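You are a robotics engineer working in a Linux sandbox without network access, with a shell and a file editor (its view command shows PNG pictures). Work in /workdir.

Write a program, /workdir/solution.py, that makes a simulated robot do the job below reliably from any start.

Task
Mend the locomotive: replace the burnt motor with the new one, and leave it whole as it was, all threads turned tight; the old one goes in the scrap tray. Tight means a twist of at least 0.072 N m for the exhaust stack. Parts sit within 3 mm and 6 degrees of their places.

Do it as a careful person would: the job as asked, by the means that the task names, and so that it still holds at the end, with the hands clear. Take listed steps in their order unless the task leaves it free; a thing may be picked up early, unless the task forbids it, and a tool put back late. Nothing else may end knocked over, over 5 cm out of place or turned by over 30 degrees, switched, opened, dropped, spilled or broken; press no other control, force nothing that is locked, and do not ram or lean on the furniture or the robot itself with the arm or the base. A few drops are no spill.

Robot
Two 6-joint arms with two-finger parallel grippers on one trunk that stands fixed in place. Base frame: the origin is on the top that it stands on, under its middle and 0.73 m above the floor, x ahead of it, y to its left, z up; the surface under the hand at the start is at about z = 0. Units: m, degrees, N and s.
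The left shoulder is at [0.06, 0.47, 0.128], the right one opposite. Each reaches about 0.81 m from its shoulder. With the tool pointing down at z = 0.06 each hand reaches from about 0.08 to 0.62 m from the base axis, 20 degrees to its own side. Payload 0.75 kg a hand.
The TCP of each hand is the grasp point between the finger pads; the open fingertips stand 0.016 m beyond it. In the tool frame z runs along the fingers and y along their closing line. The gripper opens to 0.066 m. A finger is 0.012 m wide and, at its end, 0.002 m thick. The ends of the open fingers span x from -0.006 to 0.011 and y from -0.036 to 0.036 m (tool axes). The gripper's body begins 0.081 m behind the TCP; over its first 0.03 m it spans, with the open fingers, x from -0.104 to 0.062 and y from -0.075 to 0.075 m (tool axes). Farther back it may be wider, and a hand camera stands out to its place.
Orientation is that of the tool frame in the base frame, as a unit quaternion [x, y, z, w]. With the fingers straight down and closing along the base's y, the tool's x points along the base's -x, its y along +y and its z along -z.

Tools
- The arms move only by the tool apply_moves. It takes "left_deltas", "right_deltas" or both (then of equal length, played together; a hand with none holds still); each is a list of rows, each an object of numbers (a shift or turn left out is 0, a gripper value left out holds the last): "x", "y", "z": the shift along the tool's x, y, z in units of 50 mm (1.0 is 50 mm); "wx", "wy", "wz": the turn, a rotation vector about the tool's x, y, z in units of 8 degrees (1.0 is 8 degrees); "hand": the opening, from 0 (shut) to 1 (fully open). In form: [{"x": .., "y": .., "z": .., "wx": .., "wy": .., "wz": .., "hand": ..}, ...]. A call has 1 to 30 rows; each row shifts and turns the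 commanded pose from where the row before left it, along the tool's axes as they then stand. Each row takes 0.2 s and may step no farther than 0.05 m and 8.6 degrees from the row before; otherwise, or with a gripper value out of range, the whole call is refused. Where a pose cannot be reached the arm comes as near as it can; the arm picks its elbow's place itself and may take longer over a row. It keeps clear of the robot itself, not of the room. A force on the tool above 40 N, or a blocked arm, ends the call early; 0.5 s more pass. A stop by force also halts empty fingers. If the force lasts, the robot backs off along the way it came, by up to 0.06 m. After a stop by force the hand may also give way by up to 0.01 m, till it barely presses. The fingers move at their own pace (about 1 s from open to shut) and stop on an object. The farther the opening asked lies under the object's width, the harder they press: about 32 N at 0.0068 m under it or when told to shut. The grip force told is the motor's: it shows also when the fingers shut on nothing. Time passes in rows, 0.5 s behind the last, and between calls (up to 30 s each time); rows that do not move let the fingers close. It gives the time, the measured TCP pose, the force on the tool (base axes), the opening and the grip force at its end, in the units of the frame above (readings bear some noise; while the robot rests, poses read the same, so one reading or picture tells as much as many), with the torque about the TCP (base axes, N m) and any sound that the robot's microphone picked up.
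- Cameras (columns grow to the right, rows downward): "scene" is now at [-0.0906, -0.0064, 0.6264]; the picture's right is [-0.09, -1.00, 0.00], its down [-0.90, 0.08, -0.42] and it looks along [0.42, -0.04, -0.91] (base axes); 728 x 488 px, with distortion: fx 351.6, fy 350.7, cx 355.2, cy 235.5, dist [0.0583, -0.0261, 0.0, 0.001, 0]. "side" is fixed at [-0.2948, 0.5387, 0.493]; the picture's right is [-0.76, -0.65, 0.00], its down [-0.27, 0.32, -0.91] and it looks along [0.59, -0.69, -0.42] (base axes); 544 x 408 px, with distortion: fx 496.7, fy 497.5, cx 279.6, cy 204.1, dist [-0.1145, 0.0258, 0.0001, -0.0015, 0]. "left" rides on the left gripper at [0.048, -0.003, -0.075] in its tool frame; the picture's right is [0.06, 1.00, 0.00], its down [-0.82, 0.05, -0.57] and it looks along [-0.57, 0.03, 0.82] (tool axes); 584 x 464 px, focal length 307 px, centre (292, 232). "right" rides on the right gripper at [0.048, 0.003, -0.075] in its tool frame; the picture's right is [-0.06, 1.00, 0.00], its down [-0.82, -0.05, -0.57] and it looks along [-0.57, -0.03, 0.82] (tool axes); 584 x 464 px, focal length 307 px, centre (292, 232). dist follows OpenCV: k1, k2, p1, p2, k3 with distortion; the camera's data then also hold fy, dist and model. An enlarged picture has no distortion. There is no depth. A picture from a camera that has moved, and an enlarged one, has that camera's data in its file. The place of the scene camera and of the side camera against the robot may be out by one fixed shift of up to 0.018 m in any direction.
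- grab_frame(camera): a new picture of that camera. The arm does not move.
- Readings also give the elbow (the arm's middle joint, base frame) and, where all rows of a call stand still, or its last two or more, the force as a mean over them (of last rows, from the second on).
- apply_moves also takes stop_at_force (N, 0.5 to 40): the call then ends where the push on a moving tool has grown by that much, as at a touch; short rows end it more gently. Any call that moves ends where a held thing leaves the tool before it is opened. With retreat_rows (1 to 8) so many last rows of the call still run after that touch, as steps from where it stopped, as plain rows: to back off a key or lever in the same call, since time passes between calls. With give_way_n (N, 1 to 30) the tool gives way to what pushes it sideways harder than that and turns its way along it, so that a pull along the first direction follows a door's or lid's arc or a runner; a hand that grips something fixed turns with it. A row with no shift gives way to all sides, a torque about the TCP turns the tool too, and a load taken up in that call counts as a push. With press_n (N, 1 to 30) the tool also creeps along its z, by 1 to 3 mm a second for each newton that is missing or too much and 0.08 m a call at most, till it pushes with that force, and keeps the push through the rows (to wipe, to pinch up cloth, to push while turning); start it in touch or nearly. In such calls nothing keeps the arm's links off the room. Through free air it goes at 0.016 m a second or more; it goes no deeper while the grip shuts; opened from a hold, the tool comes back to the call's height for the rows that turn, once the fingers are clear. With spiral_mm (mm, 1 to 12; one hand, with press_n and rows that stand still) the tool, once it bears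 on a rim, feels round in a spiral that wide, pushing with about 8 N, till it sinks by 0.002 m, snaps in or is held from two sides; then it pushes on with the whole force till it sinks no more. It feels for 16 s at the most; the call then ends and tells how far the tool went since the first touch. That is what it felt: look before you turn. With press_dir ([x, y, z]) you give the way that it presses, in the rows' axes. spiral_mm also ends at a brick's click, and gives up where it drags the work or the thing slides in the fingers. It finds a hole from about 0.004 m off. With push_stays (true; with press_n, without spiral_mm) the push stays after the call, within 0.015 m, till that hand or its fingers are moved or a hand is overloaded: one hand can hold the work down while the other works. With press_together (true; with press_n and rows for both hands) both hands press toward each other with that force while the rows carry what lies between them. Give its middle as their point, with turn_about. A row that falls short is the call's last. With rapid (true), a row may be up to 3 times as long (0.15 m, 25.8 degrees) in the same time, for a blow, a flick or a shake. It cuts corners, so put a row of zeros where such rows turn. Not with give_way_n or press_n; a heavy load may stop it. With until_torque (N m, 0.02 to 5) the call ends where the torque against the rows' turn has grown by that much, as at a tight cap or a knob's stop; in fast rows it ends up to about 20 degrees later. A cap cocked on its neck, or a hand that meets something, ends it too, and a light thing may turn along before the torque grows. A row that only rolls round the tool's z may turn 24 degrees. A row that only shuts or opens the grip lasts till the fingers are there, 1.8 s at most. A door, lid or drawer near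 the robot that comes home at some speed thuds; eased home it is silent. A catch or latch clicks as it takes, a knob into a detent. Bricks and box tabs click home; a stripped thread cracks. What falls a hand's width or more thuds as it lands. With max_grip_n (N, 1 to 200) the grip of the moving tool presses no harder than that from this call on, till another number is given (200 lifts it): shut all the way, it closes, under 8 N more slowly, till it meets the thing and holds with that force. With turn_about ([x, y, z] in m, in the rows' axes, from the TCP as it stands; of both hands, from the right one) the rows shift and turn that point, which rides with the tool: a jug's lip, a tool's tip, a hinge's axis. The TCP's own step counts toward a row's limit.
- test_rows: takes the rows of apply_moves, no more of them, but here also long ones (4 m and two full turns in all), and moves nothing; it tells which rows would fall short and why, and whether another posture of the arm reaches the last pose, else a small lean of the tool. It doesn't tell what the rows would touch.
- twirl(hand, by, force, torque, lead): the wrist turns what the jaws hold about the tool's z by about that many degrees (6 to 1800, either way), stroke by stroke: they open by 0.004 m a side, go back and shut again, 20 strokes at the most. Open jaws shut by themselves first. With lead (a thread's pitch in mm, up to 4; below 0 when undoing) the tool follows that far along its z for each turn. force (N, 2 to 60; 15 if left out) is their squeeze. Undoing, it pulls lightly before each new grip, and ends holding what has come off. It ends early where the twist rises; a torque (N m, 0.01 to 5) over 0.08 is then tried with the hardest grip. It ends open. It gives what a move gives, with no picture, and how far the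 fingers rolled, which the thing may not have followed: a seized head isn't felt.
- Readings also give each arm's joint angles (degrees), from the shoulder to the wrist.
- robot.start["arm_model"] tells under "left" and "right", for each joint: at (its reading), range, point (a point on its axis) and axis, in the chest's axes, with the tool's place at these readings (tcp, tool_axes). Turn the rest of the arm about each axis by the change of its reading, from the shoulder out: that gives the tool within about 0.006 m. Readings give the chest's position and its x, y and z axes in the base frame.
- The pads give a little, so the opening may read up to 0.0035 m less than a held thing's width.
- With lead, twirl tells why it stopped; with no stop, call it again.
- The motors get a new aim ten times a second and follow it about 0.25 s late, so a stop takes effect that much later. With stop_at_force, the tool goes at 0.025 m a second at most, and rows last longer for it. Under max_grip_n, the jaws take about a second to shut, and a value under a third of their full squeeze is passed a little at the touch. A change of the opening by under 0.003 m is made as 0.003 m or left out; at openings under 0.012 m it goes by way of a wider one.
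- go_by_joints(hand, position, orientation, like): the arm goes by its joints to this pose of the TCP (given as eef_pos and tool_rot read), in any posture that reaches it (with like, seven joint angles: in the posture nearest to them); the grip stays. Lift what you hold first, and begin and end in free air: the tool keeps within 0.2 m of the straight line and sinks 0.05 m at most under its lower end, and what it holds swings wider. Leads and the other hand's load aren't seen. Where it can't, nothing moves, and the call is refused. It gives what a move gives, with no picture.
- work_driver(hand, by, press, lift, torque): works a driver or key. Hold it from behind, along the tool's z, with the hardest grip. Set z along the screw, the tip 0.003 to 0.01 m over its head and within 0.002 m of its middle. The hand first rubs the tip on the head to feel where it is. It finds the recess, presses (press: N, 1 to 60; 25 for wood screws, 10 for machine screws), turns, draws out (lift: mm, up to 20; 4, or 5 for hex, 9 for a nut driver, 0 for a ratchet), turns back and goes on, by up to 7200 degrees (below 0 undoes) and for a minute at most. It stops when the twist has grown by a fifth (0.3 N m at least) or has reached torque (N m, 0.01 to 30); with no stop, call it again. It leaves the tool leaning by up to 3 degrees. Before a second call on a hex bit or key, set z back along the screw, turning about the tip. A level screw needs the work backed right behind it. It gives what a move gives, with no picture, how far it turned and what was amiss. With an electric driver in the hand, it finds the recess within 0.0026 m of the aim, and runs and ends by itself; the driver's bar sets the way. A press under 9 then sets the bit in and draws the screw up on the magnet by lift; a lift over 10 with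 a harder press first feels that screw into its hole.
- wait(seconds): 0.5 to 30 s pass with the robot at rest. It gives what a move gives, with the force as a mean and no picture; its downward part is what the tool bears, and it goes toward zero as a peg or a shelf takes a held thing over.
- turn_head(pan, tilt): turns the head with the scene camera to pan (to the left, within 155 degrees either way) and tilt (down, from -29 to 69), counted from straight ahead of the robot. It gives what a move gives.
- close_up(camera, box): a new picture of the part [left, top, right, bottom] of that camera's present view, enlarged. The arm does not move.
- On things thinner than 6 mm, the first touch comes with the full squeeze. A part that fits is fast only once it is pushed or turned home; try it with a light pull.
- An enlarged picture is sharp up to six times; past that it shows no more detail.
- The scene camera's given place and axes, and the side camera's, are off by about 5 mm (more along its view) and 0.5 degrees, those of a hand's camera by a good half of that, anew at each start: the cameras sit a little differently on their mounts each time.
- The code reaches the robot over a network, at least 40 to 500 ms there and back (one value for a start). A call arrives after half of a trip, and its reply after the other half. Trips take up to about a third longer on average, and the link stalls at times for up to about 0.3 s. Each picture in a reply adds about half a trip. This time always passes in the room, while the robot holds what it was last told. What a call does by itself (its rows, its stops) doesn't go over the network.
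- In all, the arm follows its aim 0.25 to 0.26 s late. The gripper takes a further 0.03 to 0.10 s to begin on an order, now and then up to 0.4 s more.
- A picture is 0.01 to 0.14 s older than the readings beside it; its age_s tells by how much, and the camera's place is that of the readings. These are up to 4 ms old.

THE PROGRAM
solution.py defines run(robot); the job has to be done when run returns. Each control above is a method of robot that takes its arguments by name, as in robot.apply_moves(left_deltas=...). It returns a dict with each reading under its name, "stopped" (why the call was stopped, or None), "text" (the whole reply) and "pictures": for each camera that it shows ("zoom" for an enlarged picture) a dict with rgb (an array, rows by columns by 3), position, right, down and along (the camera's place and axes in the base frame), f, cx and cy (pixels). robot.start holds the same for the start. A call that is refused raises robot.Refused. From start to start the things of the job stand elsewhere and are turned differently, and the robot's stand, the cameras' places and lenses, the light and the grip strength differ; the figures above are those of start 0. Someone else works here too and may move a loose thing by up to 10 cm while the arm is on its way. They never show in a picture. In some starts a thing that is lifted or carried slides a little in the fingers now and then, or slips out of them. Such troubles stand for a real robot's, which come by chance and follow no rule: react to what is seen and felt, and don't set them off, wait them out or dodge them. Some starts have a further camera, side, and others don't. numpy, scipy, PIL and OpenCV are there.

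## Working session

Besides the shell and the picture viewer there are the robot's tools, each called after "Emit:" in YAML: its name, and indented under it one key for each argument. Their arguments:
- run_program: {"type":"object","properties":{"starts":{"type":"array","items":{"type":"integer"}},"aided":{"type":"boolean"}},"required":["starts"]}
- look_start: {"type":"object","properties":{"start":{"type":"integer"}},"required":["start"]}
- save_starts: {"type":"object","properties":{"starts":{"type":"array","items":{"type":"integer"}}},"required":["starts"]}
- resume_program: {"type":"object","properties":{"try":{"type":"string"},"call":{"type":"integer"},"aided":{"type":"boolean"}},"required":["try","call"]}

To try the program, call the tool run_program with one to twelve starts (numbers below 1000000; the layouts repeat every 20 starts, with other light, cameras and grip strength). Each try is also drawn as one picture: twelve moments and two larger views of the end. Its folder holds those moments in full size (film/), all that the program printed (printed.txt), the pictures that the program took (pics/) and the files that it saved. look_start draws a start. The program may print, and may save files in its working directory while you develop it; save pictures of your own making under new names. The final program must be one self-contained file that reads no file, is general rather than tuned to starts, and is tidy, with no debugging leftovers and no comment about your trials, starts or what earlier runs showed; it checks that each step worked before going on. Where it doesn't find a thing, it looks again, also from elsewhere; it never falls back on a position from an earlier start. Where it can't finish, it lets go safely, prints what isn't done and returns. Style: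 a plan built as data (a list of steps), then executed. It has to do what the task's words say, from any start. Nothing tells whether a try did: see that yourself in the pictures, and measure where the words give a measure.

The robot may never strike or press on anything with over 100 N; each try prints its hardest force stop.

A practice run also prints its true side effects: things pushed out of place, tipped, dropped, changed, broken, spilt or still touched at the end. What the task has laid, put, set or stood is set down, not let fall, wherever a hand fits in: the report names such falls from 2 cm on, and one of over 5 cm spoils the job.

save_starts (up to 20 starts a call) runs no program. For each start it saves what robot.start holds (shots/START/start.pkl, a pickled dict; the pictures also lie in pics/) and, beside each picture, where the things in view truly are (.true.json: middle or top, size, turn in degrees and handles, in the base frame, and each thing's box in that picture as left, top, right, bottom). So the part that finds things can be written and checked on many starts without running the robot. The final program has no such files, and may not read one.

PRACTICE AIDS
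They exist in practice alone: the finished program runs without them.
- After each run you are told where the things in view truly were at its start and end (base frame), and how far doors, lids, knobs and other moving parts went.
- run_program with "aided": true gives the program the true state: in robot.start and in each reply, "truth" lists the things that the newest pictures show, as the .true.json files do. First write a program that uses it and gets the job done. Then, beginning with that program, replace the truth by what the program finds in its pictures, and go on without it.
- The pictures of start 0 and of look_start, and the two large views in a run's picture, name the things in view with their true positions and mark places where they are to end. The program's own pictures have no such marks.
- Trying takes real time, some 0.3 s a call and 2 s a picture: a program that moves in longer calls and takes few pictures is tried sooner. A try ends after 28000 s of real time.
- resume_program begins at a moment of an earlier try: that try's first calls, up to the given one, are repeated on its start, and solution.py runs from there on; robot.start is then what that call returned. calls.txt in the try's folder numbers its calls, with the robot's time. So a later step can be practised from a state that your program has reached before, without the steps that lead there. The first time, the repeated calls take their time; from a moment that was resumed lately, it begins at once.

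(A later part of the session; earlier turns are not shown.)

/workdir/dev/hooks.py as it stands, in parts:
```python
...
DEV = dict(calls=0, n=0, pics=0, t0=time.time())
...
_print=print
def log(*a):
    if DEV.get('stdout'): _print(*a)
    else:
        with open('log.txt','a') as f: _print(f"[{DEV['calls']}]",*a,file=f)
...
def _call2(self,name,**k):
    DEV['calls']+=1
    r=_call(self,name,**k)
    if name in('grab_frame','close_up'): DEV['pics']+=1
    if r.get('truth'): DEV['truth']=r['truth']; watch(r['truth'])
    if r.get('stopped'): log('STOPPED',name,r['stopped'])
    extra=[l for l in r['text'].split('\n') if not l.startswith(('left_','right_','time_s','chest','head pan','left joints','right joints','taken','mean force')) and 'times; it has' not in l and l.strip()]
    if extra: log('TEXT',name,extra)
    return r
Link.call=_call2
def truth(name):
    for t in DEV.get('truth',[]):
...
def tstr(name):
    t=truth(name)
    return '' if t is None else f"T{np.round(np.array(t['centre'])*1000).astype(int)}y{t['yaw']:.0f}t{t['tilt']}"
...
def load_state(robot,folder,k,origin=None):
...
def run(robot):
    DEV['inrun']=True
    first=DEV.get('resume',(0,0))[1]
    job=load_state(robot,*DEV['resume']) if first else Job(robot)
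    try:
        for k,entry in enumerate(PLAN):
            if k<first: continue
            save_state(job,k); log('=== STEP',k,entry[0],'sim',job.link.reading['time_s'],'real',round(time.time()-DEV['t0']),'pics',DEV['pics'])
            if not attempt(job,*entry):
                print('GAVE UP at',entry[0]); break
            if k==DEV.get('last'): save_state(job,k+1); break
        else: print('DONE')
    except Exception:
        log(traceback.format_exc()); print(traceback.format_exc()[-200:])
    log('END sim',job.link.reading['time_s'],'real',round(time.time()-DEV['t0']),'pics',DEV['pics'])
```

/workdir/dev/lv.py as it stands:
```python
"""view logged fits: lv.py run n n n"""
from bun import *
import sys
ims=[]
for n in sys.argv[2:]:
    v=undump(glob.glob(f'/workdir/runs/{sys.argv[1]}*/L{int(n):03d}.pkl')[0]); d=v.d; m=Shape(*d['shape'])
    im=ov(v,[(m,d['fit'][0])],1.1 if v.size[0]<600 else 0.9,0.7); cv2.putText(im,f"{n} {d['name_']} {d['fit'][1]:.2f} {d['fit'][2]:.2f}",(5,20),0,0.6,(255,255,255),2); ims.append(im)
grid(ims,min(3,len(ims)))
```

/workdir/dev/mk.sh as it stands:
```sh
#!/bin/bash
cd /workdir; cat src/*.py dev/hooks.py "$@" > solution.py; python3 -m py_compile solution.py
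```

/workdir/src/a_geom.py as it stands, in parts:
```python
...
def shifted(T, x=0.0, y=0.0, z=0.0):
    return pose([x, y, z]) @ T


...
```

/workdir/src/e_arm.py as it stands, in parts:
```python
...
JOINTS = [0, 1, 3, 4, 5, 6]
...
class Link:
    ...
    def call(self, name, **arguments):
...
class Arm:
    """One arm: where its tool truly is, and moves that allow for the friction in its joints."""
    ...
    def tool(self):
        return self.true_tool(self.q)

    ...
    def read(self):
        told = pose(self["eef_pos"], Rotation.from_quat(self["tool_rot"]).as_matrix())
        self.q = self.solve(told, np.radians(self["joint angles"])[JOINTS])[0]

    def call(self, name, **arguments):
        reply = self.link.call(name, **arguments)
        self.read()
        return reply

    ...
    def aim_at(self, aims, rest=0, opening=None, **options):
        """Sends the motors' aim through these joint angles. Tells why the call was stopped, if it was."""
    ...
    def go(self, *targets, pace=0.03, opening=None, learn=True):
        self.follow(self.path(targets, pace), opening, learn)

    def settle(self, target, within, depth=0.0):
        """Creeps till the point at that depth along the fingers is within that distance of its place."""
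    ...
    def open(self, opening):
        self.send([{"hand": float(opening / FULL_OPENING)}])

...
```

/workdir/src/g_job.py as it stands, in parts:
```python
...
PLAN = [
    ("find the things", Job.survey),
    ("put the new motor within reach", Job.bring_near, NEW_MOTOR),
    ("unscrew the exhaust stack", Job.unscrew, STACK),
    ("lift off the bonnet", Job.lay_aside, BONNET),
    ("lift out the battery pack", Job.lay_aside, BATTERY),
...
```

```bash
cd /workdir; awk '/STEP 7/{f=1} f' runs/029_start0/log.txt | cut -c1-220; head -60 runs/029_start3/log.txt | cut -c1-220
```

```text
[214] === STEP 7 fit the new motor sim 451.5 real 698 pics 39
[214]   find right new motor
[216]    L047 l motor s=0.00 c=0.48 v=0.88 BAD d=[-0.6  1.   0.1 -0.  -0.   0.1] T[ 88 220  11]y-60t0
[217]    L048 s motor s=0.79 c=0.79 v=0.55 d=[122.  207.7  -0.8  -0.   -0.1 -60.8] T[ 88 220  11]y-60t0
[219]    L049 l motor s=0.94 c=0.75 v=0.85 d=[ 0.7  1.   5.   0.4  0.3 -0.5] T[ 88 220  11]y-60t0
[219] PRINT Trying to fit the new motor: the new motor has moved out of the right hand's reach.
[219]   recover right
[223]   find left new motor
[226]    L050 l motor s=0.88 c=0.68 v=0.86 d=[-22.  -28.   -3.2  -0.1   0.2   1.4] T[ 88 220  11]y-60t0
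[228]    L051 l motor s=0.93 c=0.59 v=0.89 d=[ 0.   0.5  0.  -0.1  0.2 -0. ] T[ 88 220  11]y-60t0
[228]   reach_for left new motor
[230]    L052 l motor s=0.92 c=0.60 v=0.87 d=[-0.2 -0.1 -0.   0.   0.3  0.2] T[ 88 220  11]y-60t0
[234]    settle 3 [ 0.4 -0.5  0.2  0.3 -0.1 -0.1]
[235]    shut 0.0269 20.5
[236]   lift left
[238]    L053 l motor s=0.92 c=0.60 v=0.80 d=[ 0.2 -0.1 -0.5 -0.1  0.  -0.1] T[ 89 223  41]y-60t0
[238]    L054 l motor s=0.93 c=0.60 v=0.80 d=[ 0.2 -0.1 -0.5 -0.1 -0.  -0.1] T[ 89 223  41]y-60t0
[238]   spot [110. 100.   0.   0.   0. -60.]
[244]    lower None 27.2/1 26.4/3 26.2/6 26.1/11
[244]   release left
[249]   find right new motor
[251]    L055 l motor s=0.84 c=0.54 v=0.91 d=[24.1 22.2  1.1 -0.1  0.  -1.7] T[110 107  11]y-60t0
[253]    L056 l motor s=0.92 c=0.57 v=0.89 d=[ 0.8 -0.9 -0.6 -0.2  0.2 -0.1] T[110 107  11]y-60t0
[253]   reach_for right new motor
[255]    L057 l motor s=0.92 c=0.59 v=0.86 d=[-0.  -0.1 -0.1 -0.   0.1 -0. ] T[110 107  11]y-60t0
[258]    settle 2 [-0.1 -0.7 -1.7  0.1 -0.2  0.1]
[259]    shut 0.0265 19.7
[260]   lift right
[262]    L058 l motor s=0.96 c=0.65 v=0.80 d=[-0.9  0.1 -0.1  0.3  0.1  0. ] T[112 107  37]y-60t0
[262]    L059 l motor s=0.96 c=0.65 v=0.79 d=[-0.9  0.1 -0.1  0.3  0.1  0.1] T[112 107  37]y-60t0
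[262]   offer right
[262]   find right locomotive
[264]    L060 l locomot s=0.81 c=0.95 v=0.27 d=[ 0.8  0.4 -0.2 -0.2  0.1 -0.2] T[217 -34  56]y-66t0
[266]    L061 l motor s=0.93 c=0.72 v=0.80 d=[ 0.2  0.   0.4  0.1 -0.1 -0.1] T[222 -49  89]y-66t1
[266]    L062 l motor s=0.93 c=0.72 v=0.80 d=[ 0.2  0.   0.4  0.1 -0.1 -0.1] T[222 -49  89]y-66t1
[266]    L063 l locomot s=0.74 c=0.75 v=0.25 d=[-0.7 -0.4 -0.  -0.2  0.1  0.1] T[217 -34  56]y-66t0
[268]    L064 l motor s=0.95 c=0.74 v=0.80 d=[-0.  -0.   0.1 -0.   0.1  0. ] T[223 -46  59]y-66t1
[268]    L065 l motor s=0.95 c=0.74 v=0.80 d=[-0.  -0.   0.1 -0.   0.1  0. ] T[223 -46  59]y-66t1
[268]    L066 l locomot s=0.72 c=0.54 v=0.26 d=[ 0.1  0.3  0.2 -0.1  0.  -0. ] T[217 -34  56]y-66t0
[282] PRINT Trying to fit the new motor: the right hand does not get to its place.
[282]   recover right
[283]   offer right
[283]   find right locomotive
[284] STOPPED apply_moves stopped in row 8 (right hand): the held thing left the tool; the commanded pose is now the measured one
[284] TEXT apply_moves ['stopped in row 8 (right hand): the held thing left the tool; the commanded pose is now the measured one']
[284] PRINT Trying to fit the new motor: the right hand was stopped: stopped in row 8 (right hand): the held thing left the tool; the commanded pose is now the measured one.
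[284]   recover right
[287] PRINT Trying to fit the new motor: neither hand can get at the new motor.
[287]   recover right
[290] PRINT Trying to fit the new motor: neither hand can get at the new motor.
[290] PRINT GAVE UP at fit the new motor
[290] END sim 601.0 real 855 pics 53
[0] === STEP 0 find the things sim 0.0 real 0 pics 0
[3]    L001 s locomot s=0.76 c=0.78 v=0.46 d=[ 258.7  -37.7    5.2    0.2   -0.2 -116.4] T[248 -37  56]y-116t0
[3]    L002 s tray s=0.68 c=0.82 v=0.69 d=[ 378.8 -288.1    0.5    0.2   -0.1  -85.3] T[ 362 -283   13]y-84t0
[3]    L003 s rest s=0.72 c=0.56 v=1.00 d=[320.  223.6   0.8   0.1   0.  -89.6] T[306 220   5]y-90t0
[3]   search right new motor
[5]    L004 s motor s=0.62 c=0.91 v=0.76 d=[327.2 227.8   0.4   0.1   0.1 -89.1] T[306 227  17]y-90t0
[5] === STEP 1 put the new motor within reach sim 8.4 real 29 pics 3
[6]    L005 l fingers s=1.00 c=1.00 v=1.00 d=[-1.2 -1.1 -3.1  0.2 -0.1  0.1] 
[6]   find left motor rest
[8]    L006 l rest s=0.82 c=0.73 v=0.74 d=[-14.4  17.2   0.9   0.6   1.9   2.7] T[306 220   5]y-90t0
[10]    L007 l rest s=0.91 c=0.71 v=0.73 d=[ 0.7  2.4 -1.2  1.   2.8  0.3] T[306 220   5]y-90t0
[12]    L008 l rest s=0.84 c=0.84 v=0.77 d=[-1.1  1.6 -1.7 -1.6  0.8 -0.1] T[306 220   5]y-90t0
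[12]    calib 0.22 [288.6 213.1   0.    0.    0.   93.4] [ 0.  -0.1 -0.1  0.7  1.8  0.  -0.1 -0.1 -0.  -0. ] [ 48.2  -2.9 -72.2 -34.8   0.1  86.5]
[14]    L009 l rest s=0.90 c=0.73 v=0.73 d=[-2.1 -5.5  3.8  2.2  1.9 -0.1] T[306 220   5]y-90t0
[14]    calib 1.77 [301.1 219.7   0.    0.    0.   92.7] [ 0.  -0.7  0.6 -1.7  0.7  0.  -0.1  0.4  0.2  0.2] [ 46.   -1.9 -72.4 -34.6  -0.5  86.5]
[16]    L010 l rest s=0.95 c=0.78 v=0.77 d=[ 1.1 -0.1 -1.   1.1  1.6  0.1] T[306 220   5]y-90t0
[16]    calib 2.2 [305.  222.4   0.    0.    0.   91.8] [ 0.  -0.2 -0.1 -2.4  1.3 -0.8  0.5 -0.1  0.7  0. ] [ 47.5  -2.7 -72.1 -35.   -0.   86.6]
[18]    L011 l rest s=0.97 c=0.83 v=0.73 d=[ 1.4  1.  -1.6 -0.2  0.9  0.1] T[306 220   5]y-90t0
[18]    calib 2.21 [303.4 225.7   0.    0.    0.   91.1] [-0.  -0.2 -0.1 -2.6  1.8 -1.4  0.2  0.1  1.2 -0.1] [ 48.4  -3.  -72.  -35.1   0.1  86.6]
[20]    L012 l rest s=0.94 c=0.81 v=0.70 d=[-0.4 -0.2 -1.4 -1.2  1.1 -0. ] T[306 220   5]y-90t0
[20]    calib 2.18 [303.3 226.    0.    0.    0.   91.5] [-0.   0.1 -0.4 -2.6  2.2 -1.   0.4 -0.4  1.  -0.1] [ 48.3  -2.6 -72.  -35.1  -0.1  86.6]
[22]    L013 l rest s=0.80 c=0.83 v=0.75 d=[-0.5  0.2  0.1  0.1  0.6 -0. ] T[306 220   5]y-90t0
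[22]    calib 2.1 [304.1 225.9   0.    0.    0.   91.5] [-0.   0.3 -0.6 -2.7  2.3 -1.   0.2 -0.5  1.4 -0. ] [ 48.5  -2.7 -71.9 -35.2  -0.1  86.6]
[24]    L014 l rest s=0.97 c=0.80 v=0.69 d=[-1.3 -0.4 -1.4 -1.1  0.8  0. ] T[306 220   5]y-90t0
[24]    calib 2.13 [305.5 224.8   0.    0.    0.   91.4] [ 0.   0.8 -1.2 -2.8  2.7 -1.1  0.2 -0.6  2.   0.4] [ 48.2  -2.6 -72.  -35.1  -0.1  86.6]
[24] PRINT Trying to put the new motor within reach: the left arm could not be set true.
[24]   recover left
[28]    L015 l fingers s=1.00 c=1.00 v=1.00 d=[-0.4  0.1 -0.1  0.2 -0.2  0. ] 
[28]   find left motor rest
[30]    L016 l rest s=0.86 c=0.70 v=0.72 d=[ 1.5 -0.3  1.   0.7  0.1  0. ] T[306 220   5]y-90t0
[32]    L017 l rest s=0.90 c=0.87 v=0.74 d=[-1.2  0.  -3.1 -1.5  0.5 -0. ] T[306 220   5]y-90t0
[32]    calib 0.51 [292.1 232.    0.    0.    0.   92.9] [ 0.  -0.3 -0.3 -1.9  4.2  0.2 -0.2 -0.3  0.   0. ] [ 48.3  -3.  -72.1 -34.8   0.2  86.5]
[34]    L018 l rest s=0.90 c=0.70 v=0.71 d=[-2.9 -2.2  3.8  2.  -0.8  0.1] T[306 220   5]y-90t0
[34]    calib 1.34 [298.2 226.6   0.    0.    0.   88.3] [ 0.  -0.1 -0.2 -1.9  2.8 -4.3  0.3 -0.5  0.1  0. ] [ 46.8  -3.9 -72.5 -34.4   0.8  86.6]
[36]    L019 l rest s=0.87 c=0.74 v=0.84 d=[-1.7  2.8 -1.2  1.1 -0.8  0. ] T[306 220   5]y-90t0
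[36]    calib 1.55 [303.7 226.8   0.    0.    0.   91. ] [-0.  -0.3 -0.3 -2.7  2.2 -1.4  1.  -0.3 -0.  -0.1] [ 47.6  -3.2 -72.2 -34.8   0.3  86.6]
[38]    L020 l rest s=0.96 c=0.82 v=0.74 d=[ 0.4  1.1 -0.4  0.4  0.  -0. ] T[306 220   5]y-90t0
[38]    calib 1.48 [303.2 228.5   0.    0.    0.   91. ] [ 0.  -0.5 -0.1 -2.9  2.2 -1.4  0.7 -0.   0.  -0.1] [ 47.9  -3.  -72.1 -34.9   0.1  86.6]
[38]   find left new motor
[40]    L021 l motor s=0.94 c=0.79 v=0.89 d=[  1.1 -24.    8.3  -0.8  -0.1   0.1] T[306 227  17]y-90t0
[42]    L022 l motor s=0.96 c=0.74 v=0.89 d=[-0.2 -0.   0.3 -0.3 -0.1 -0. ] T[306 227  17]y-90t0
[42]   reach_for left new motor
[44]    L023 l motor s=0.96 c=0.74 v=0.87 d=[ 0.2  0.2 -0.4 -0.3 -0.2  0. ] T[306 227  17]y-90t0
[48]    settle 3 [ 0.8  0.1  0.3  0.  -0.1  0.1]
[49]    shut 0.0269 19.1
[50]   lift left
[52]    L024 l motor s=0.90 c=0.64 v=0.79 d=[-0.1  0.   0.1  0.1 -0.  -0. ] T[303 229  40]y-90t1
[52]    L025 l motor s=0.90 c=0.64 v=0.79 d=[-0.1  0.   0.1  0.1 -0.  -0. ] T[303 229  40]y-90t1
[52]   spot [140.  25.   0.   0.   0. -30.]
[60]    lower None 29.3/4 29.2/6 29.0/11 29.0/10 29.0/12
[60]   release left
[63] === STEP 2 unscrew the exhaust stack sim 143.8 real 325 pics 23
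[66]    L026 l fingers s=1.00 c=1.00 v=1.00 d=[-0.9  2.4 -1.  -0.  -0.1 -0.1] 
[66]   find right locomotive
[68]    L027 l locomot s=0.95 c=0.83 v=0.25 d=[  5.7 -38.2   1.2  -7.8   0.5  -4.8] T[248 -37  56]y-116t0
[70]    L028 l locomot s=0.90 c=0.75 v=0.30 d=[ 5.9  0.7 -4.6 -0.3 -0.6 -0.2] T[248 -37  56]y-116t0
[72]    L029 l locomot s=0.98 c=0.75 v=0.26 d=[-0.1 -2.6  0.4  0.  -0.1  0.5] T[248 -37  56]y-116t0
[72]    calib 0.84 [ 265.3  -54.9    0.     0.     0.  -120.9] [ 0.   0.3  0.3 -7.7  0.5  0.1  0.3  0.3 -0.  -0. ] [ 48.1   1.  -74.4 -34.9  -0.2  93.6]
[74]    L030 l locomot s=0.94 c=0.86 v=0.31 d=[ 1.3 -2.7 -0.6 -0.3 -0.2  0.1] T[248 -37  56]y-116t0
[74]    calib 0.81 [ 264.8  -53.9    0.     0.     0.  -119. ] [ 0.   0.3  0.4 -7.8  0.5 -1.8  0.2  0.3  1.2  0. ] [ 48.3   0.8 -74.1 -35.2  -0.1  93.6]
```

View /workdir/runs/029_start0/film.png

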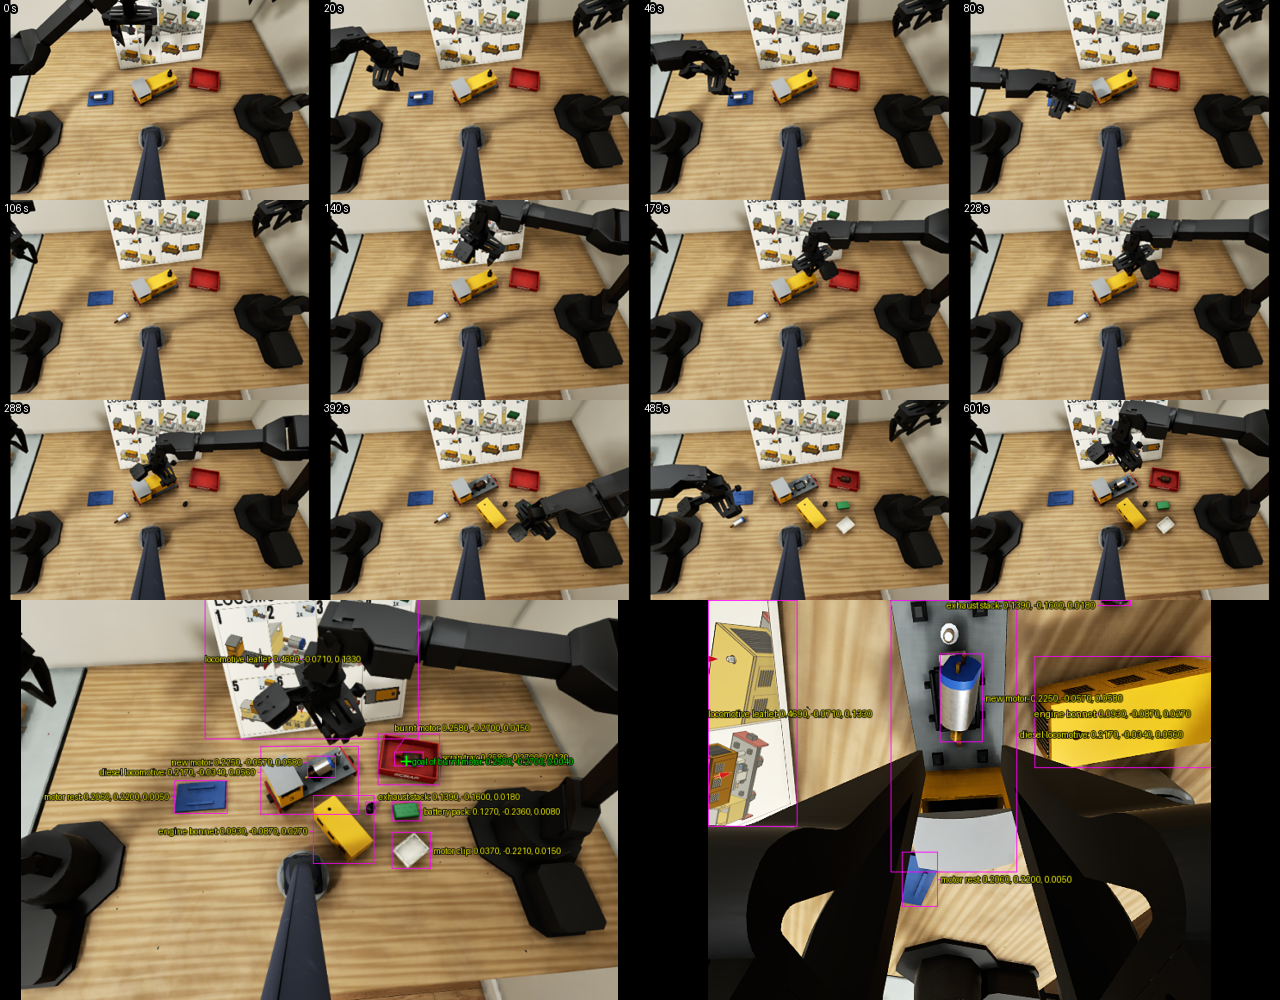

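```bash
cd /workdir; python3 - <<'E'
s=open('dev/hooks.py').read()
s=s.replace('''    if r.get('stopped'): log('STOPPED',name,r['stopped'])
''','''    if r.get('stopped'): log('STOPPED',name,r['stopped'])
    job=DEV.get('job')
    if job and 'left_eef_pos' in r:
        a=job.arm; sd=a.side; rows=k.get(sd+'_deltas',[])
        with open('trace.txt','a') as f: _print(DEV['calls'],name[:5],len(rows),sd[0],r['time_s'],(np.array(r[sd+'_eef_pos'])*1000).round(1),'F',r[sd+'_ft_force'],'T',r[sd+'_torque'],'w',r[sd+'_gripper_width'],r[sd+'_grip_force'],'q',np.array(r[sd+'_joint angles'])[JOINTS],'aim',np.degrees(a.aim).round(1),job.held or '',tstr(job.held) if job.held else '',file=f)
''')
s=s.replace('''    try:
        for k,entry in enumerate(PLAN):''','''    DEV['job']=job
    try:
        for k,entry in enumerate(PLAN):''')
open('dev/hooks.py','w').write(s)
E
cat > dev/x.py <<'E'
def run(robot):
    r=robot.start
    for k in r:
        if k.startswith('right_'): _print(k,r[k])
    for t in r.get('truth',[]): _print(t)
    robot.grab_frame(camera='right')
    r=robot.grab_frame(camera='scene')
    r=robot.close_up(camera='scene',box=[300,130,480,250])
    for t in r.get('truth',[]): _print(t)
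E
dev/mk.sh dev/x.py; cd dev; python3 lv.py 029_start3 10 11 12 14
```

```text
(no output)
```

Emit:
resume_program:
  try: "029_start0"
  call: 282
  aided: true

```text
start 0: the program ran to its end; ended at 591 s after 3 calls; force stops 0; side effects: gd motor is still touched; picture: runs/030_start0/film.png
truly, at the start (base frame, m): diesel locomotive middle [0.217, -0.034, 0.056], turned -66.0 degrees; new motor middle [0.206, 0.227, 0.017], turned -90.0 degrees; engine bonnet middle [0.228, -0.058, 0.065], turned -66.0 degrees; exhaust stack middle [0.245, -0.096, 0.11], turned -66.0 degrees; scrap tray top [0.258, -0.271, 0.004], turned -107.0 degrees; locomotive leaflet middle [0.469, -0.071, 0.133], turned -86.0 degrees; motor rest middle [0.206, 0.22, 0.005], turned -90.0 degrees; scrap tray middle [0.258, -0.271, 0.013], turned -107.0 degrees
truly, at the end (base frame, m): diesel locomotive middle [0.217, -0.034, 0.056], turned -66.0 degrees; new motor middle [0.225, -0.045, 0.06], turned -67.0 degrees; battery pack middle [0.127, -0.236, 0.008], turned -88.0 degrees; engine bonnet middle [0.093, -0.087, 0.027], turned 32.0 degrees; motor clip middle [0.037, -0.221, 0.015], turned -58.0 degrees; exhaust stack middle [0.139, -0.16, 0.018], turned -133.0 degrees; burnt motor middle [0.258, -0.27, 0.015], turned -108.0 degrees; scrap tray top [0.258, -0.27, 0.004], turned -107.0 degrees; scrap tray middle [0.258, -0.27, 0.013], turned -107.0 degrees; locomotive leaflet middle [0.469, -0.071, 0.133], turned -86.0 degrees; motor rest middle [0.206, 0.22, 0.005], turned -90.0 degrees
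': -66.0, 'tilt': 0, 'foot_top_z': [0.0, 0.111]}
{'name': 'new motor', 'centre': [0.225, -0.045, 0.06], 'size': [0.066, 0.028, 0.022], 'yaw': -67.0, 'tilt': 1, 'foot_top_z': [0.048, 0.072]}
{'name': 'engine bonnet', 'centre': [0.093, -0.087, 0.027], 'size': [0.124, 0.056, 0.054], 'yaw': 32.0, 'tilt': 0, 'foot_top_z': [0.0, 0.054]}
{'name': 'exhaust stack', 'centre': [0.139, -0.16, 0.018], 'size': [0.02, 0.02, 0.036], 'yaw': -133.0, 'tilt': 0, 'foot_top_z': [0.0, 0.036]}
{'name': 'scrap tray', 'top': [0.258, -0.27, 0.004], 'size': [0.122, 0.092], 'yaw': -107.0}
{'name': 'scrap tray', 'centre': [0.258, -0.27, 0.013], 'size': [0.13, 0.1, 0.026], 'yaw': -107.0, 'tilt': 0, 'foot_top_z': [0.0, 0.026]}
{'name': 'locomotive leaflet', 'centre': [0.469, -0.071, 0.133], 'size': [0.42, 0.193, 0.265], 'yaw': -86.0, 'tilt': 0, 'foot_top_z': [0.0, 0.265]}
{'name': 'motor rest', 'centre': [0.206, 0.22, 0.005], 'size': [0.11, 0.07, 0.01], 'yaw': -90.0, 'tilt': 0, 'foot_top_z': [0.0, 0.01]}
{'name': 'diesel locomotive', 'centre': [0.217, -0.034, 0.056], 'size': [0.216, 0.08, 0.111], 'yaw': -66.0, 'tilt': 0, 'foot_top_z': [0.0, 0.111]}
{'name': 'new motor', 'centre': [0.225, -0.045, 0.06], 'size': [0.066, 0.028, 0.022], 'yaw': -67.0, 'tilt': 1, 'foot_top_z': [0.048, 0.071]}
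{'name': 'battery pack', 'centre': [0.127, -0.236, 0.008], 'size': [0.052, 0.032, 0.016], 'yaw': -88.0, 'tilt': 0, 'foot_top_z': [0.0, 0.016]}
{'name': 'engine bonnet', 'centre': [0.093, -0.087, 0.027], 'size': [0.124, 0.056, 0.054], 'yaw': 32.0, 'tilt': 0, 'foot_top_z': [0.0, 0.054]}
{'name': 'motor clip', 'centre': [0.037, -0.221, 0.015], 'size': [0.061, 0.045, 0.03], 'yaw': -58.0, 'tilt': 0, 'foot_top_z': [0.0, 0.03]}
{'name': 'exhaust stack', 'centre': [0.139, -0.16, 0.018], 'size': [0.02, 0.02, 0.036], 'yaw': -133.0, 'tilt': 0, 'foot_top_z': [0.0, 0.036]}
{'name': 'burnt motor', 'centre': [0.258, -0.27, 0.015], 'size': [0.066, 0.028, 0.022], 'yaw': -108.0, 'tilt': 0, 'foot_top_z': [0.004, 0.026]}
{'name': 'scrap tray', 'top': [0.258, -0.27, 0.004], 'size': [0.122, 0.092], 'yaw': -107.0}
{'name': 'scrap tray', 'centre': [0.258, -0.27, 0.013], 'size': [0.13, 0.1, 0.026], 'yaw': -107.0, 'tilt': 0, 'foot_top_z': [0.0, 0.026]}
{'name': 'locomotive leaflet', 'centre': [0.469, -0.071, 0.133], 'size': [0.42, 0.193, 0.265], 'yaw': -86.0, 'tilt': 0, 'foot_top_z': [0.0, 0.265]}
{'name': 'motor rest', 'centre': [0.206, 0.22, 0.005], 'size': [0.11, 0.07, 0.01], 'yaw': -90.0, 'tilt': 0, 'foot_top_z': [0.0, 0.01]}
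```

View /workdir/pics/v.png

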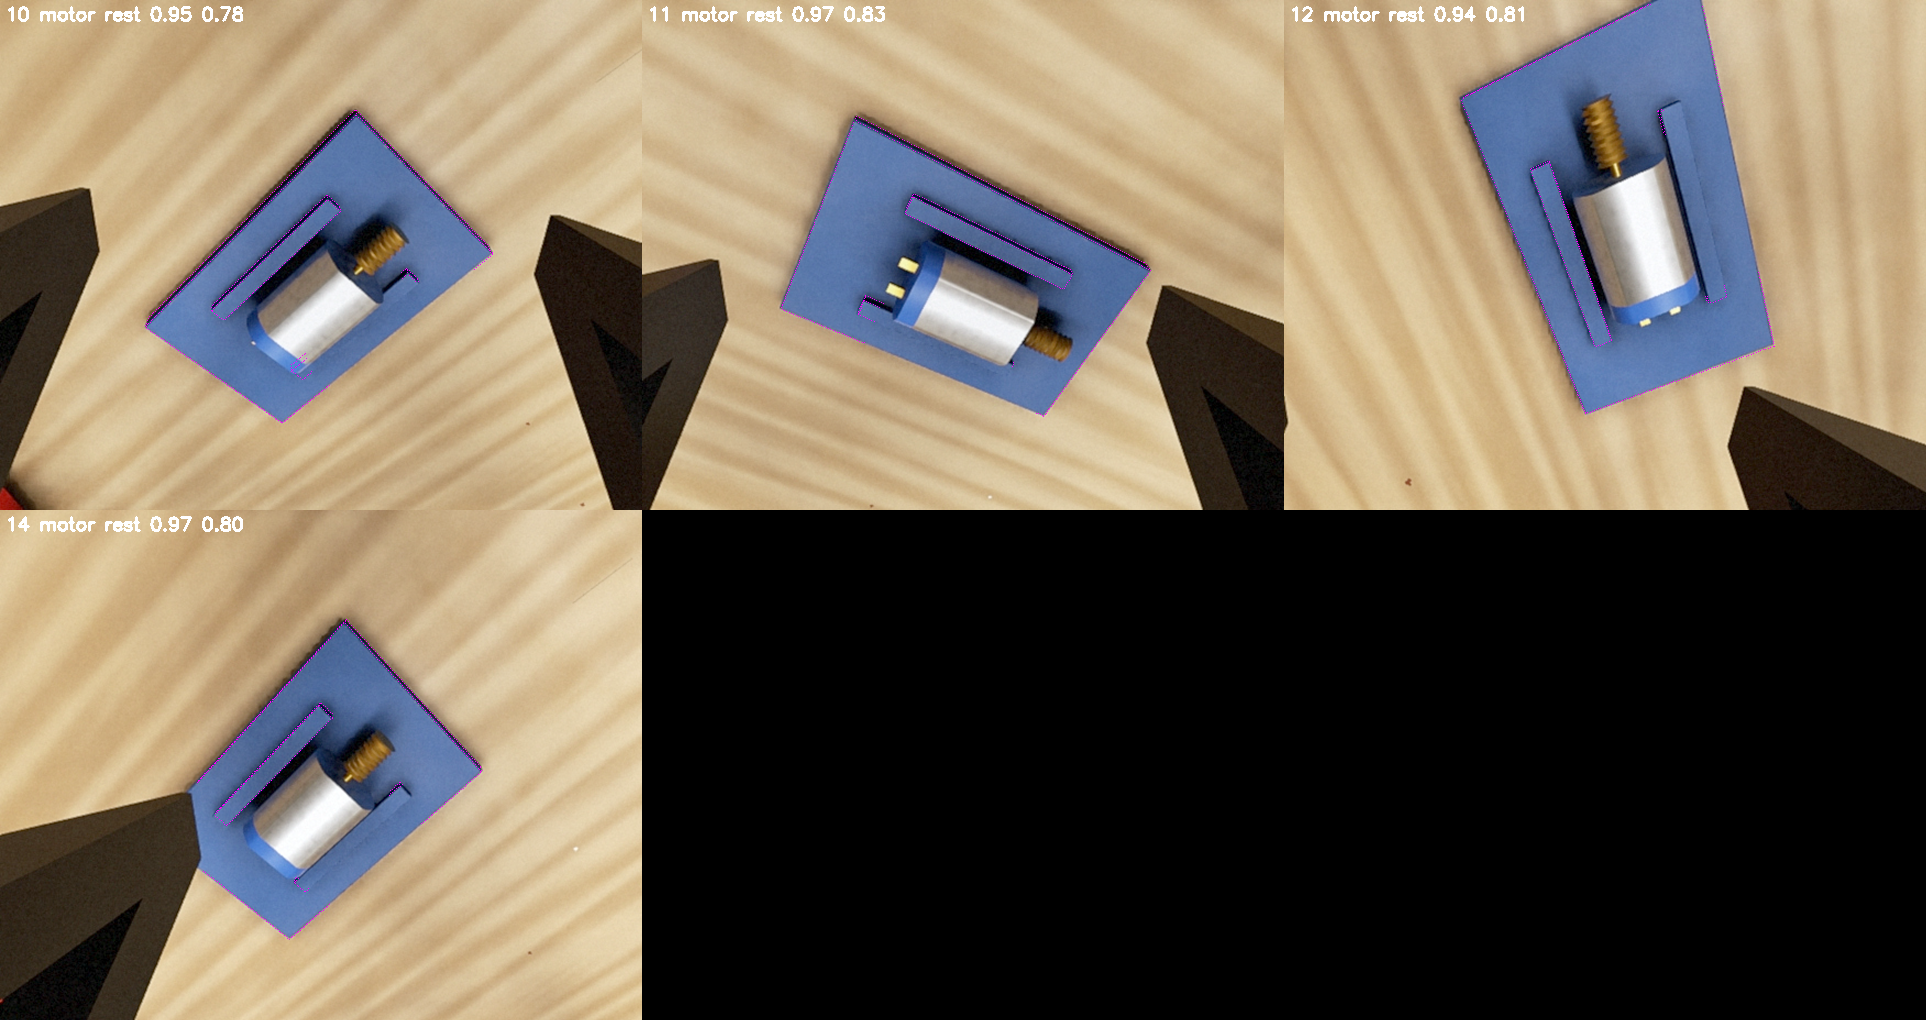

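```bash
cd /workdir; cat runs/030_start0/printed.txt | head -14; ls runs/030_start0/pics; grep -h -E 'calib' runs/029_start0/log.txt runs/029_start4/log.txt runs/020*/log.txt | cut -c1-170; cd dev; python3 lv.py 029_start3 8 9 17 18
```

```text
right_eef_pos [0.2244, -0.0583, 0.0836]
right_tool_rot [0.832, -0.551, -0.065, 0.01]
right_ft_force [-0.3, -0.7, 1.2]
right_torque [0.05, -0.12, 0.0]
right_gripper_width 0.0265
right_grip_force 19.8
right_joint angles [64.8, 20.8, 0.0, 89.9, 8.0, 69.6, -50.9]
right_elbow [0.129, -0.323, 0.3871]
{'name': 'diesel locomotive', 'centre': [0.217, -0.034, 0.056], 'size': [0.216, 0.08, 0.111], 'yaw': -66.0, 'tilt': 0, 'foot_top_z': [0.0, 0.111]}
{'name': 'new motor', 'centre': [0.225, -0.045, 0.06], 'size': [0.066, 0.028, 0.022], 'yaw': -67.0, 'tilt': 1, 'foot_top_z': [0.048, 0.072]}
{'name': 'engine bonnet', 'centre': [0.093, -0.087, 0.027], 'size': [0.124, 0.056, 0.054], 'yaw': 32.0, 'tilt': 0, 'foot_top_z': [0.0, 0.054]}
{'name': 'exhaust stack', 'centre': [0.139, -0.16, 0.018], 'size': [0.02, 0.02, 0.036], 'yaw': -133.0, 'tilt': 0, 'foot_top_z': [0.0, 0.036]}
{'name': 'scrap tray', 'top': [0.258, -0.27, 0.004], 'size': [0.122, 0.092], 'yaw': -107.0}
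{'name': 'scrap tray', 'centre': [0.258, -0.27, 0.013], 'size': [0.13, 0.1, 0.026], 'yaw': -107.0, 'tilt': 0, 'foot_top_z': [0.0, 0.026]}
328_right.json
328_right.png
329_scene.json
329_scene.png
330_zoom.json
330_zoom.png
[10]    calib 0.14 [202.9 220.8   0.    0.    0.   91.8] [-0.  -0.1 -0.2  0.2  1.2  0.  -0.1 -0.2 -0.   0. ] [ 52.   -1.3 -76.  -34.9   0.1  86.4]
[12]    calib 0.35 [200.1 223.    0.    0.    0.   89.7] [-0.  -0.4  0.   0.4  1.7 -2.1 -0.3 -0.   0.   0. ] [ 52.6  -1.5 -75.6 -35.4   0.2  86.5]
[14]    calib 0.4 [201.7 220.1   0.    0.    0.   90.1] [ 0.  -0.1 -0.4  0.4  1.6 -1.8  0.4 -0.3  0.1  0.1] [ 52.5  -1.5 -75.6 -35.5   0.1  86.5]
[16]    calib 0.62 [201.4 220.6   0.    0.    0.   90.2] [ 0.  -0.3 -0.3  0.5  1.5 -1.7  0.3 -0.1  0.2 -0. ] [ 52.   -1.4 -75.8 -35.2   0.1  86.5]
[56]    calib 0.8 [238.3 -45.4   0.    0.    0.  -64.4] [-0.   0.3  0.1 -7.  -2.3  0.4  0.3  0.1 -0.   0. ] [ 49.1   2.1 -72.2 -35.   -0.3  93.5]
[58]    calib 0.82 [239.1 -46.2   0.    0.    0.  -66.7] [-0.   0.4 -0.2 -7.1 -1.7  2.6  0.6 -0.2  1.1 -0.2] [ 49.1   1.9 -71.8 -35.4  -0.1  93.6]
[60]    calib 0.78 [239.5 -47.5   0.    0.    0.  -68. ] [-0.   0.5 -0.2 -7.3 -1.6  4.   0.5 -0.2  2.5 -0. ] [ 48.9   1.7 -72.  -35.3   0.   93.6]
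[62]    calib 0.76 [239.  -48.7   0.    0.    0.  -68.1] [ 0.   0.2  0.2 -7.2 -1.8  4.1  0.3  0.2  2.5  0.2] [ 48.6   1.8 -72.  -35.2  -0.1  93.6]
[10]    calib 0.37 [293.7 218.5   0.    0.    0.   87.7] [-0.  -0.3 -0.2  1.3  3.  -0.1 -0.2 -0.2  0.  -0. ] [ 50.4  -2.6 -76.2 -34.9   0.1  86.6]
[12]    calib 0.66 [294.  217.8   0.    0.    0.   88.5] [-0.  -0.4 -0.   1.6  2.7  0.6 -0.   0.   0.1 -0.1] [ 50.1  -3.2 -76.1 -35.    0.4  86.6]
[14]    calib 0.63 [296.4 215.9   0.    0.    0.   89.2] [ 0.  -0.3 -0.4  1.5  2.7  1.3  0.7 -0.2  0.2 -0.1] [ 50.1  -3.  -76.1 -35.    0.3  86.5]
[16]    calib 0.63 [296.  216.7   0.    0.    0.   89.2] [ 0.  -0.4 -0.3  1.4  2.6  1.3  0.5 -0.   0.3 -0.2] [ 50.   -2.8 -76.2 -34.9   0.2  86.5]
[46]    calib 0.27 [248.5 -95.5   0.    0.    0.  -50.9] [-0.   0.   0.1 -2.5  0.2  0.1  0.   0.  -0.  -0. ] [ 47.9   0.8 -76.2 -35.1  -0.1  93.5]
[48]    calib 0.52 [246.2 -95.7   0.    0.    0.  -45.8] [-0.  -0.2  0.3 -2.4  0.2 -5.  -0.1  0.3  0.3 -0. ] [ 47.9   0.7 -76.  -35.3  -0.   93.4]
[50]    calib 0.56 [247.  -93.5   0.    0.    0.  -44.2] [-0.  -0.1  0.1 -2.4  0.2 -6.6  0.3  0.1  0.3  0.4] [ 47.8   1.  -76.  -35.3  -0.2  93.4]
[52]    calib 0.56 [247.9 -92.8   0.    0.    0.  -44.1] [ 0.  -0.1  0.  -2.5  0.2 -6.7  0.4  0.1  0.2  0.4] [ 47.4   1.  -76.  -35.3  -0.2  93.4]
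[10]    calib 0.12 [307.2 220.1   0.    0.    0.   90.4] [-0.  -0.2 -0.2  0.5 -0.8  0.  -0.1 -0.2  0.   0. ] [ 47.6  -6.  -72.2 -35.1   0.1  86.6]
[12]    calib 0.6 [309.3 220.1   0.    0.    0.   90.1] [-0.  -0.3 -0.1  0.4 -0.9 -0.2  0.3 -0.4  0.1 -0.1] [ 46.9  -6.2 -72.  -35.3   0.2  86.6]
[14]    calib 0.59 [310.1 219.7   0.    0.    0.   90. ] [ 0.  -0.1 -0.4  0.4 -0.7 -0.2  0.7 -0.5  0.1 -0. ] [ 46.9  -6.3 -72.  -35.3   0.3  86.6]
[16]    calib 0.68 [308.3 222.    0.    0.    0.   89.7] [-0.  -0.4 -0.2  0.3 -0.7 -0.5  0.3  0.   0.3  0.3] [ 47.3  -6.2 -72.  -35.2   0.2  86.6]
[51]    calib 0.18 [ 228.8  -41.8    0.     0.     0.  -117.4] [-0.  -0.   0.2 -0.5  1.5 -0.  -0.   0.1 -0.  -0. ] [ 46.6   2.8 -75.1 -35.   -0.1  93.4]
[53]    calib 0.38 [ 227.1  -44.5    0.     0.     0.  -115.5] [-0.  -0.2  0.5 -0.6  1.9 -1.9 -0.3  0.4  0.1  0. ] [ 46.9   2.7 -74.7 -35.4  -0.   93.4]
[55]    calib 0.41 [ 227.7  -42.1    0.     0.     0.  -114.4] [ 0.  -0.   0.1 -0.5  2.  -2.9  0.1  0.  -0.  -0. ] [ 46.8   2.9 -74.7 -35.5  -0.2  93.4]
[57]    calib 0.45 [ 228.6  -41.4    0.     0.     0.  -114.4] [-0.   0.1 -0.1 -0.7  2.  -3.   0.1  0.   0.1  0.4] [ 46.4   2.8 -74.8 -35.3  -0.1  93.4]
```

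View /workdir/pics/v.png

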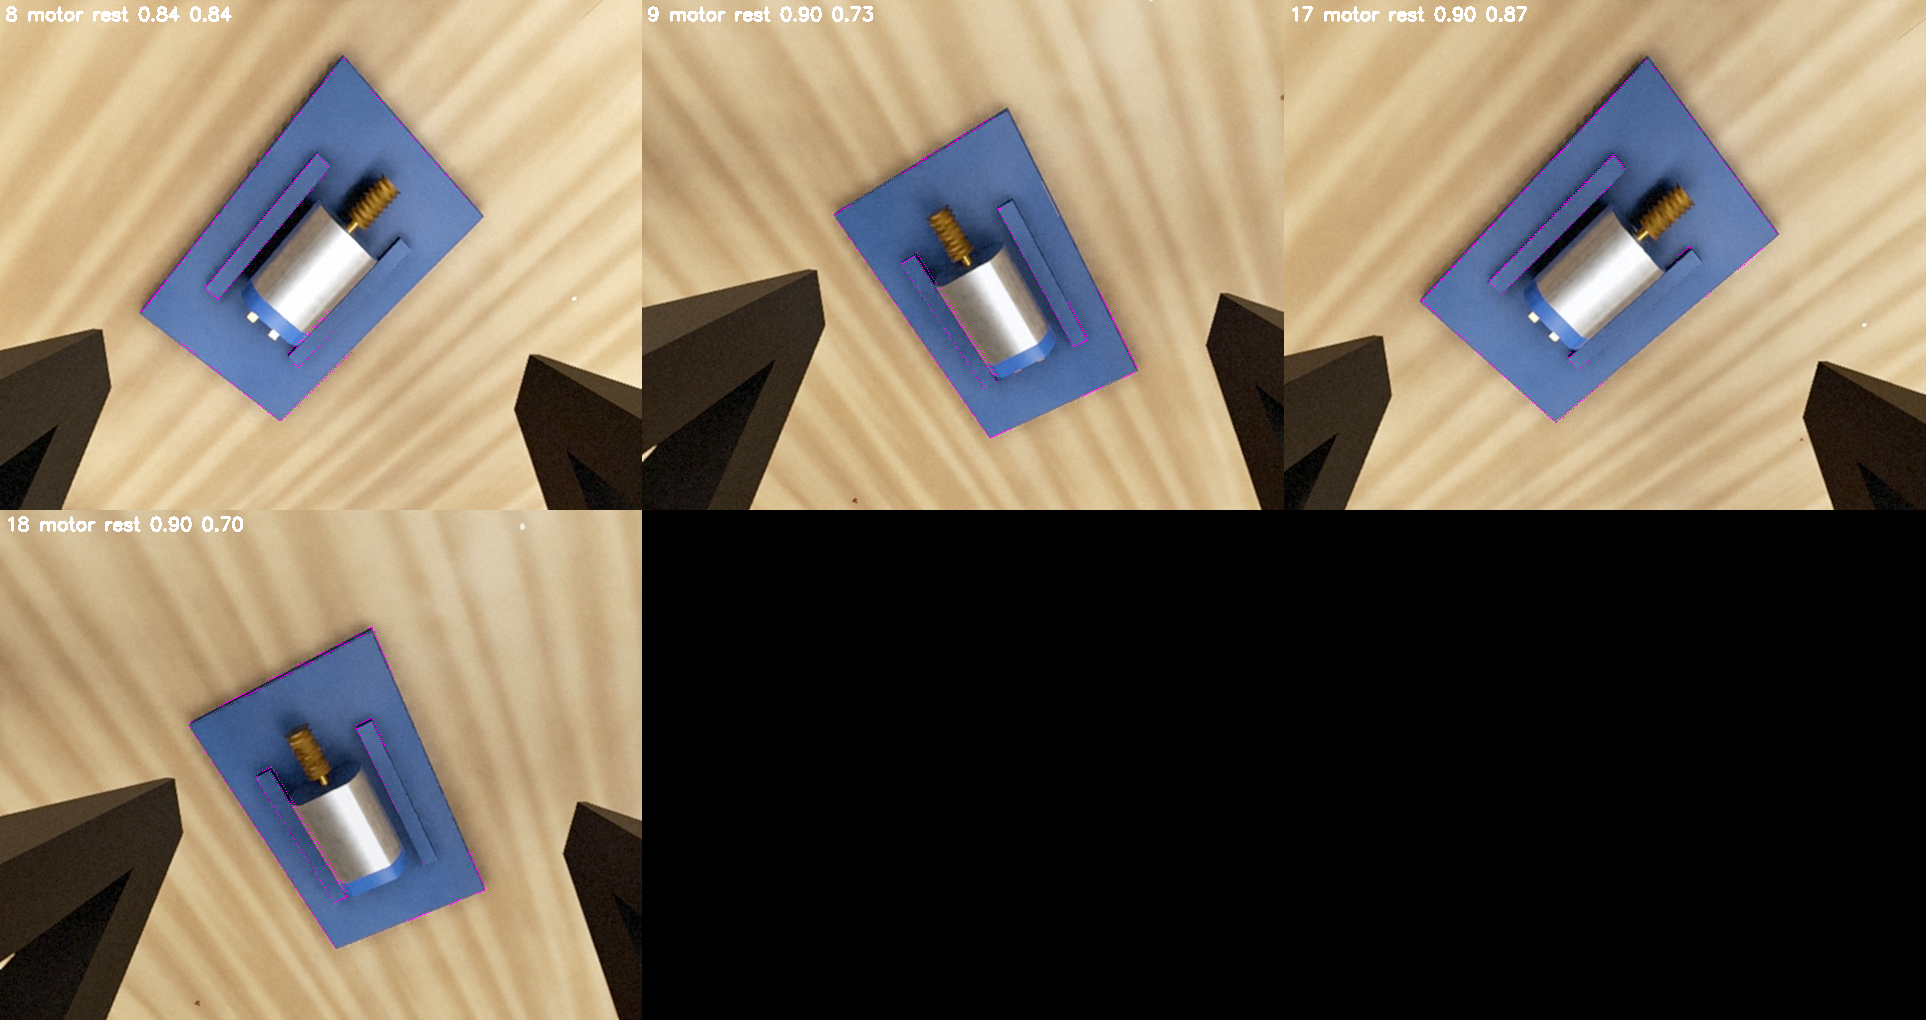

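```bash
cd /workdir; sed -n 262,290p runs/029_start0/calls.txt; grep -h settle runs/029_start*/log.txt | awk '{print $3}' | sort -n | uniq -c; grep -E 'settle (1[0-9]|[7-9])' runs/029_start*/log.txt
```

```text
262 557.7 s grab_frame
263 563.0 s apply_moves
264 563.2 s close_up
265 566.8 s apply_moves
266 567.1 s grab_frame
267 572.6 s apply_moves
268 572.9 s grab_frame
269 576.6 s apply_moves
270 577.6 s apply_moves
271 578.6 s apply_moves
272 579.5 s apply_moves
273 580.5 s apply_moves
274 581.5 s apply_moves
275 582.4 s apply_moves
276 583.4 s apply_moves
277 584.4 s apply_moves
278 585.4 s apply_moves
279 586.3 s apply_moves
280 587.3 s apply_moves
281 588.2 s apply_moves
282 589.2 s apply_moves
283 591.0 s wait
284 593.2 s apply_moves
285 595.0 s wait
286 596.0 s apply_moves
287 597.1 s apply_moves
288 598.9 s wait
289 599.9 s apply_moves
290 601.0 s apply_moves
     29 0
      7 1
      8 2
     11 3
      4 4
      5 5
      3 6
      2 7
      2 8
      3 9
      2 10
      3 14
runs/029_start0/log.txt:[32]    settle 9 [ 0.5  0.  -0.3  0.1 -0.2  0.1]
runs/029_start3/log.txt:[208]    settle 7 [ 0.8  0.4 -0.1  0.2  0.3 -0.3]
runs/029_start3/log.txt:[255]    settle 8 [ 0.  -0.4 -0.1  0.1 -0.2 -0.2]
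runs/029_start3/log.txt:[298]    settle 14 [ 1.2 -0.2  0.6  0.1  0.4 -0.1]
runs/029_start3/log.txt:[344]    settle 10 [-0.2 -0.5  0.6 -0.2  0.6  0.1]
runs/029_start3/log.txt:[380]    settle 9 [-0.1 -0.2 -0.5  0.1 -0.2 -0.2]
runs/029_start3/log.txt:[416]    settle 10 [ 0.2 -0.3 -0.4 -0.1 -0.  -0.1]
runs/029_start3/log.txt:[434]    settle 8 [ 0.1 -0.5 -0.8 -0.1  0.  -0.1]
runs/029_start3/log.txt:[465]    settle 7 [-0.6  0.1  0.9 -0.1 -0.3 -0.6]
runs/029_start4/log.txt:[66]    settle 9 [-0.2 -0.  -0.4 -0.1  0.   0.1]
runs/029_start4/log.txt:[323]    settle 14 [ 0.3 -1.4  0.1  0.1  0.   0.2]
runs/029_start4/log.txt:[414]    settle 14 [-0.4  0.5 -1.7  0.1  0.3  0.2]
```

View /workdir/runs/030_start0/pics/328_right.png

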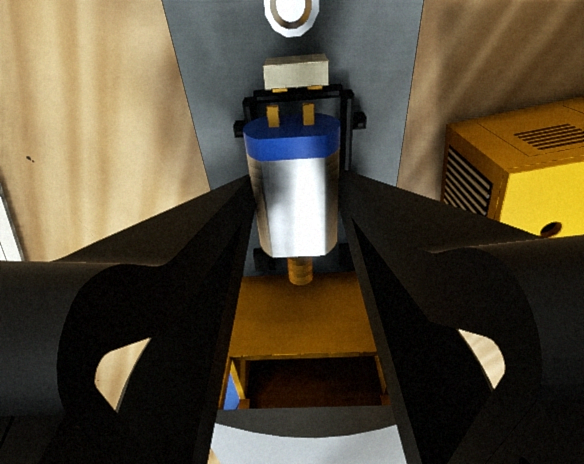

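```bash
cd /workdir; cat > dev/x.py <<'E'
def run(robot):
    job=load_state(robot,'029_start0',7); DEV['job']=job
    a=job.arm=job.arms[0]; a.read(); a.aim=a.q; a.call('apply_moves',right_deltas=[{'z':-0.4}],stop_at_force=40) 
    a.go(shifted(a.tool,z=0.01),pace=0.005)
    log('lag',np.degrees(a.lag))
    T=a.tool
    f0=Arm.aim_at
    def f(self,aims,*x,**k):
        r=f0(self,aims,*x,**k); log('   aim-q',np.degrees(self.aim-self.q).round(2),'q',np.degrees(self.q).round(2)[:3],'miss',((DEV['T'][:3,3]-self.tool[:3,3])*1000).round(1)); return r
    Arm.aim_at=f
    rng=np.random.default_rng(1)
    for k in range(6):
        DEV['T']=shifted(T,z=0.02); a.go(DEV['T'],pace=0.005)
        DEV['T']=T; a.go(T,pace=0.005)
        DEV['T']=shifted(T,*(rng.normal(size=3)*0.0007))
        try: a.settle(DEV['T'],0.0005)
        except Trouble as e: log(e)
    for j in range(3):
        log('ramp',j); a.go(shifted(T,z=0.02)); a.go(T,pace=0.005)
        st=np.radians([0.04,0.12,0.06][j])
        for s in [1]*14+[-1]*20:
            a.aim_at([a.aim+np.eye(6)[j]*s*st*(-1 if j==1 else 1)])
E
dev/mk.sh dev/x.py
```

```text
(no output)
```

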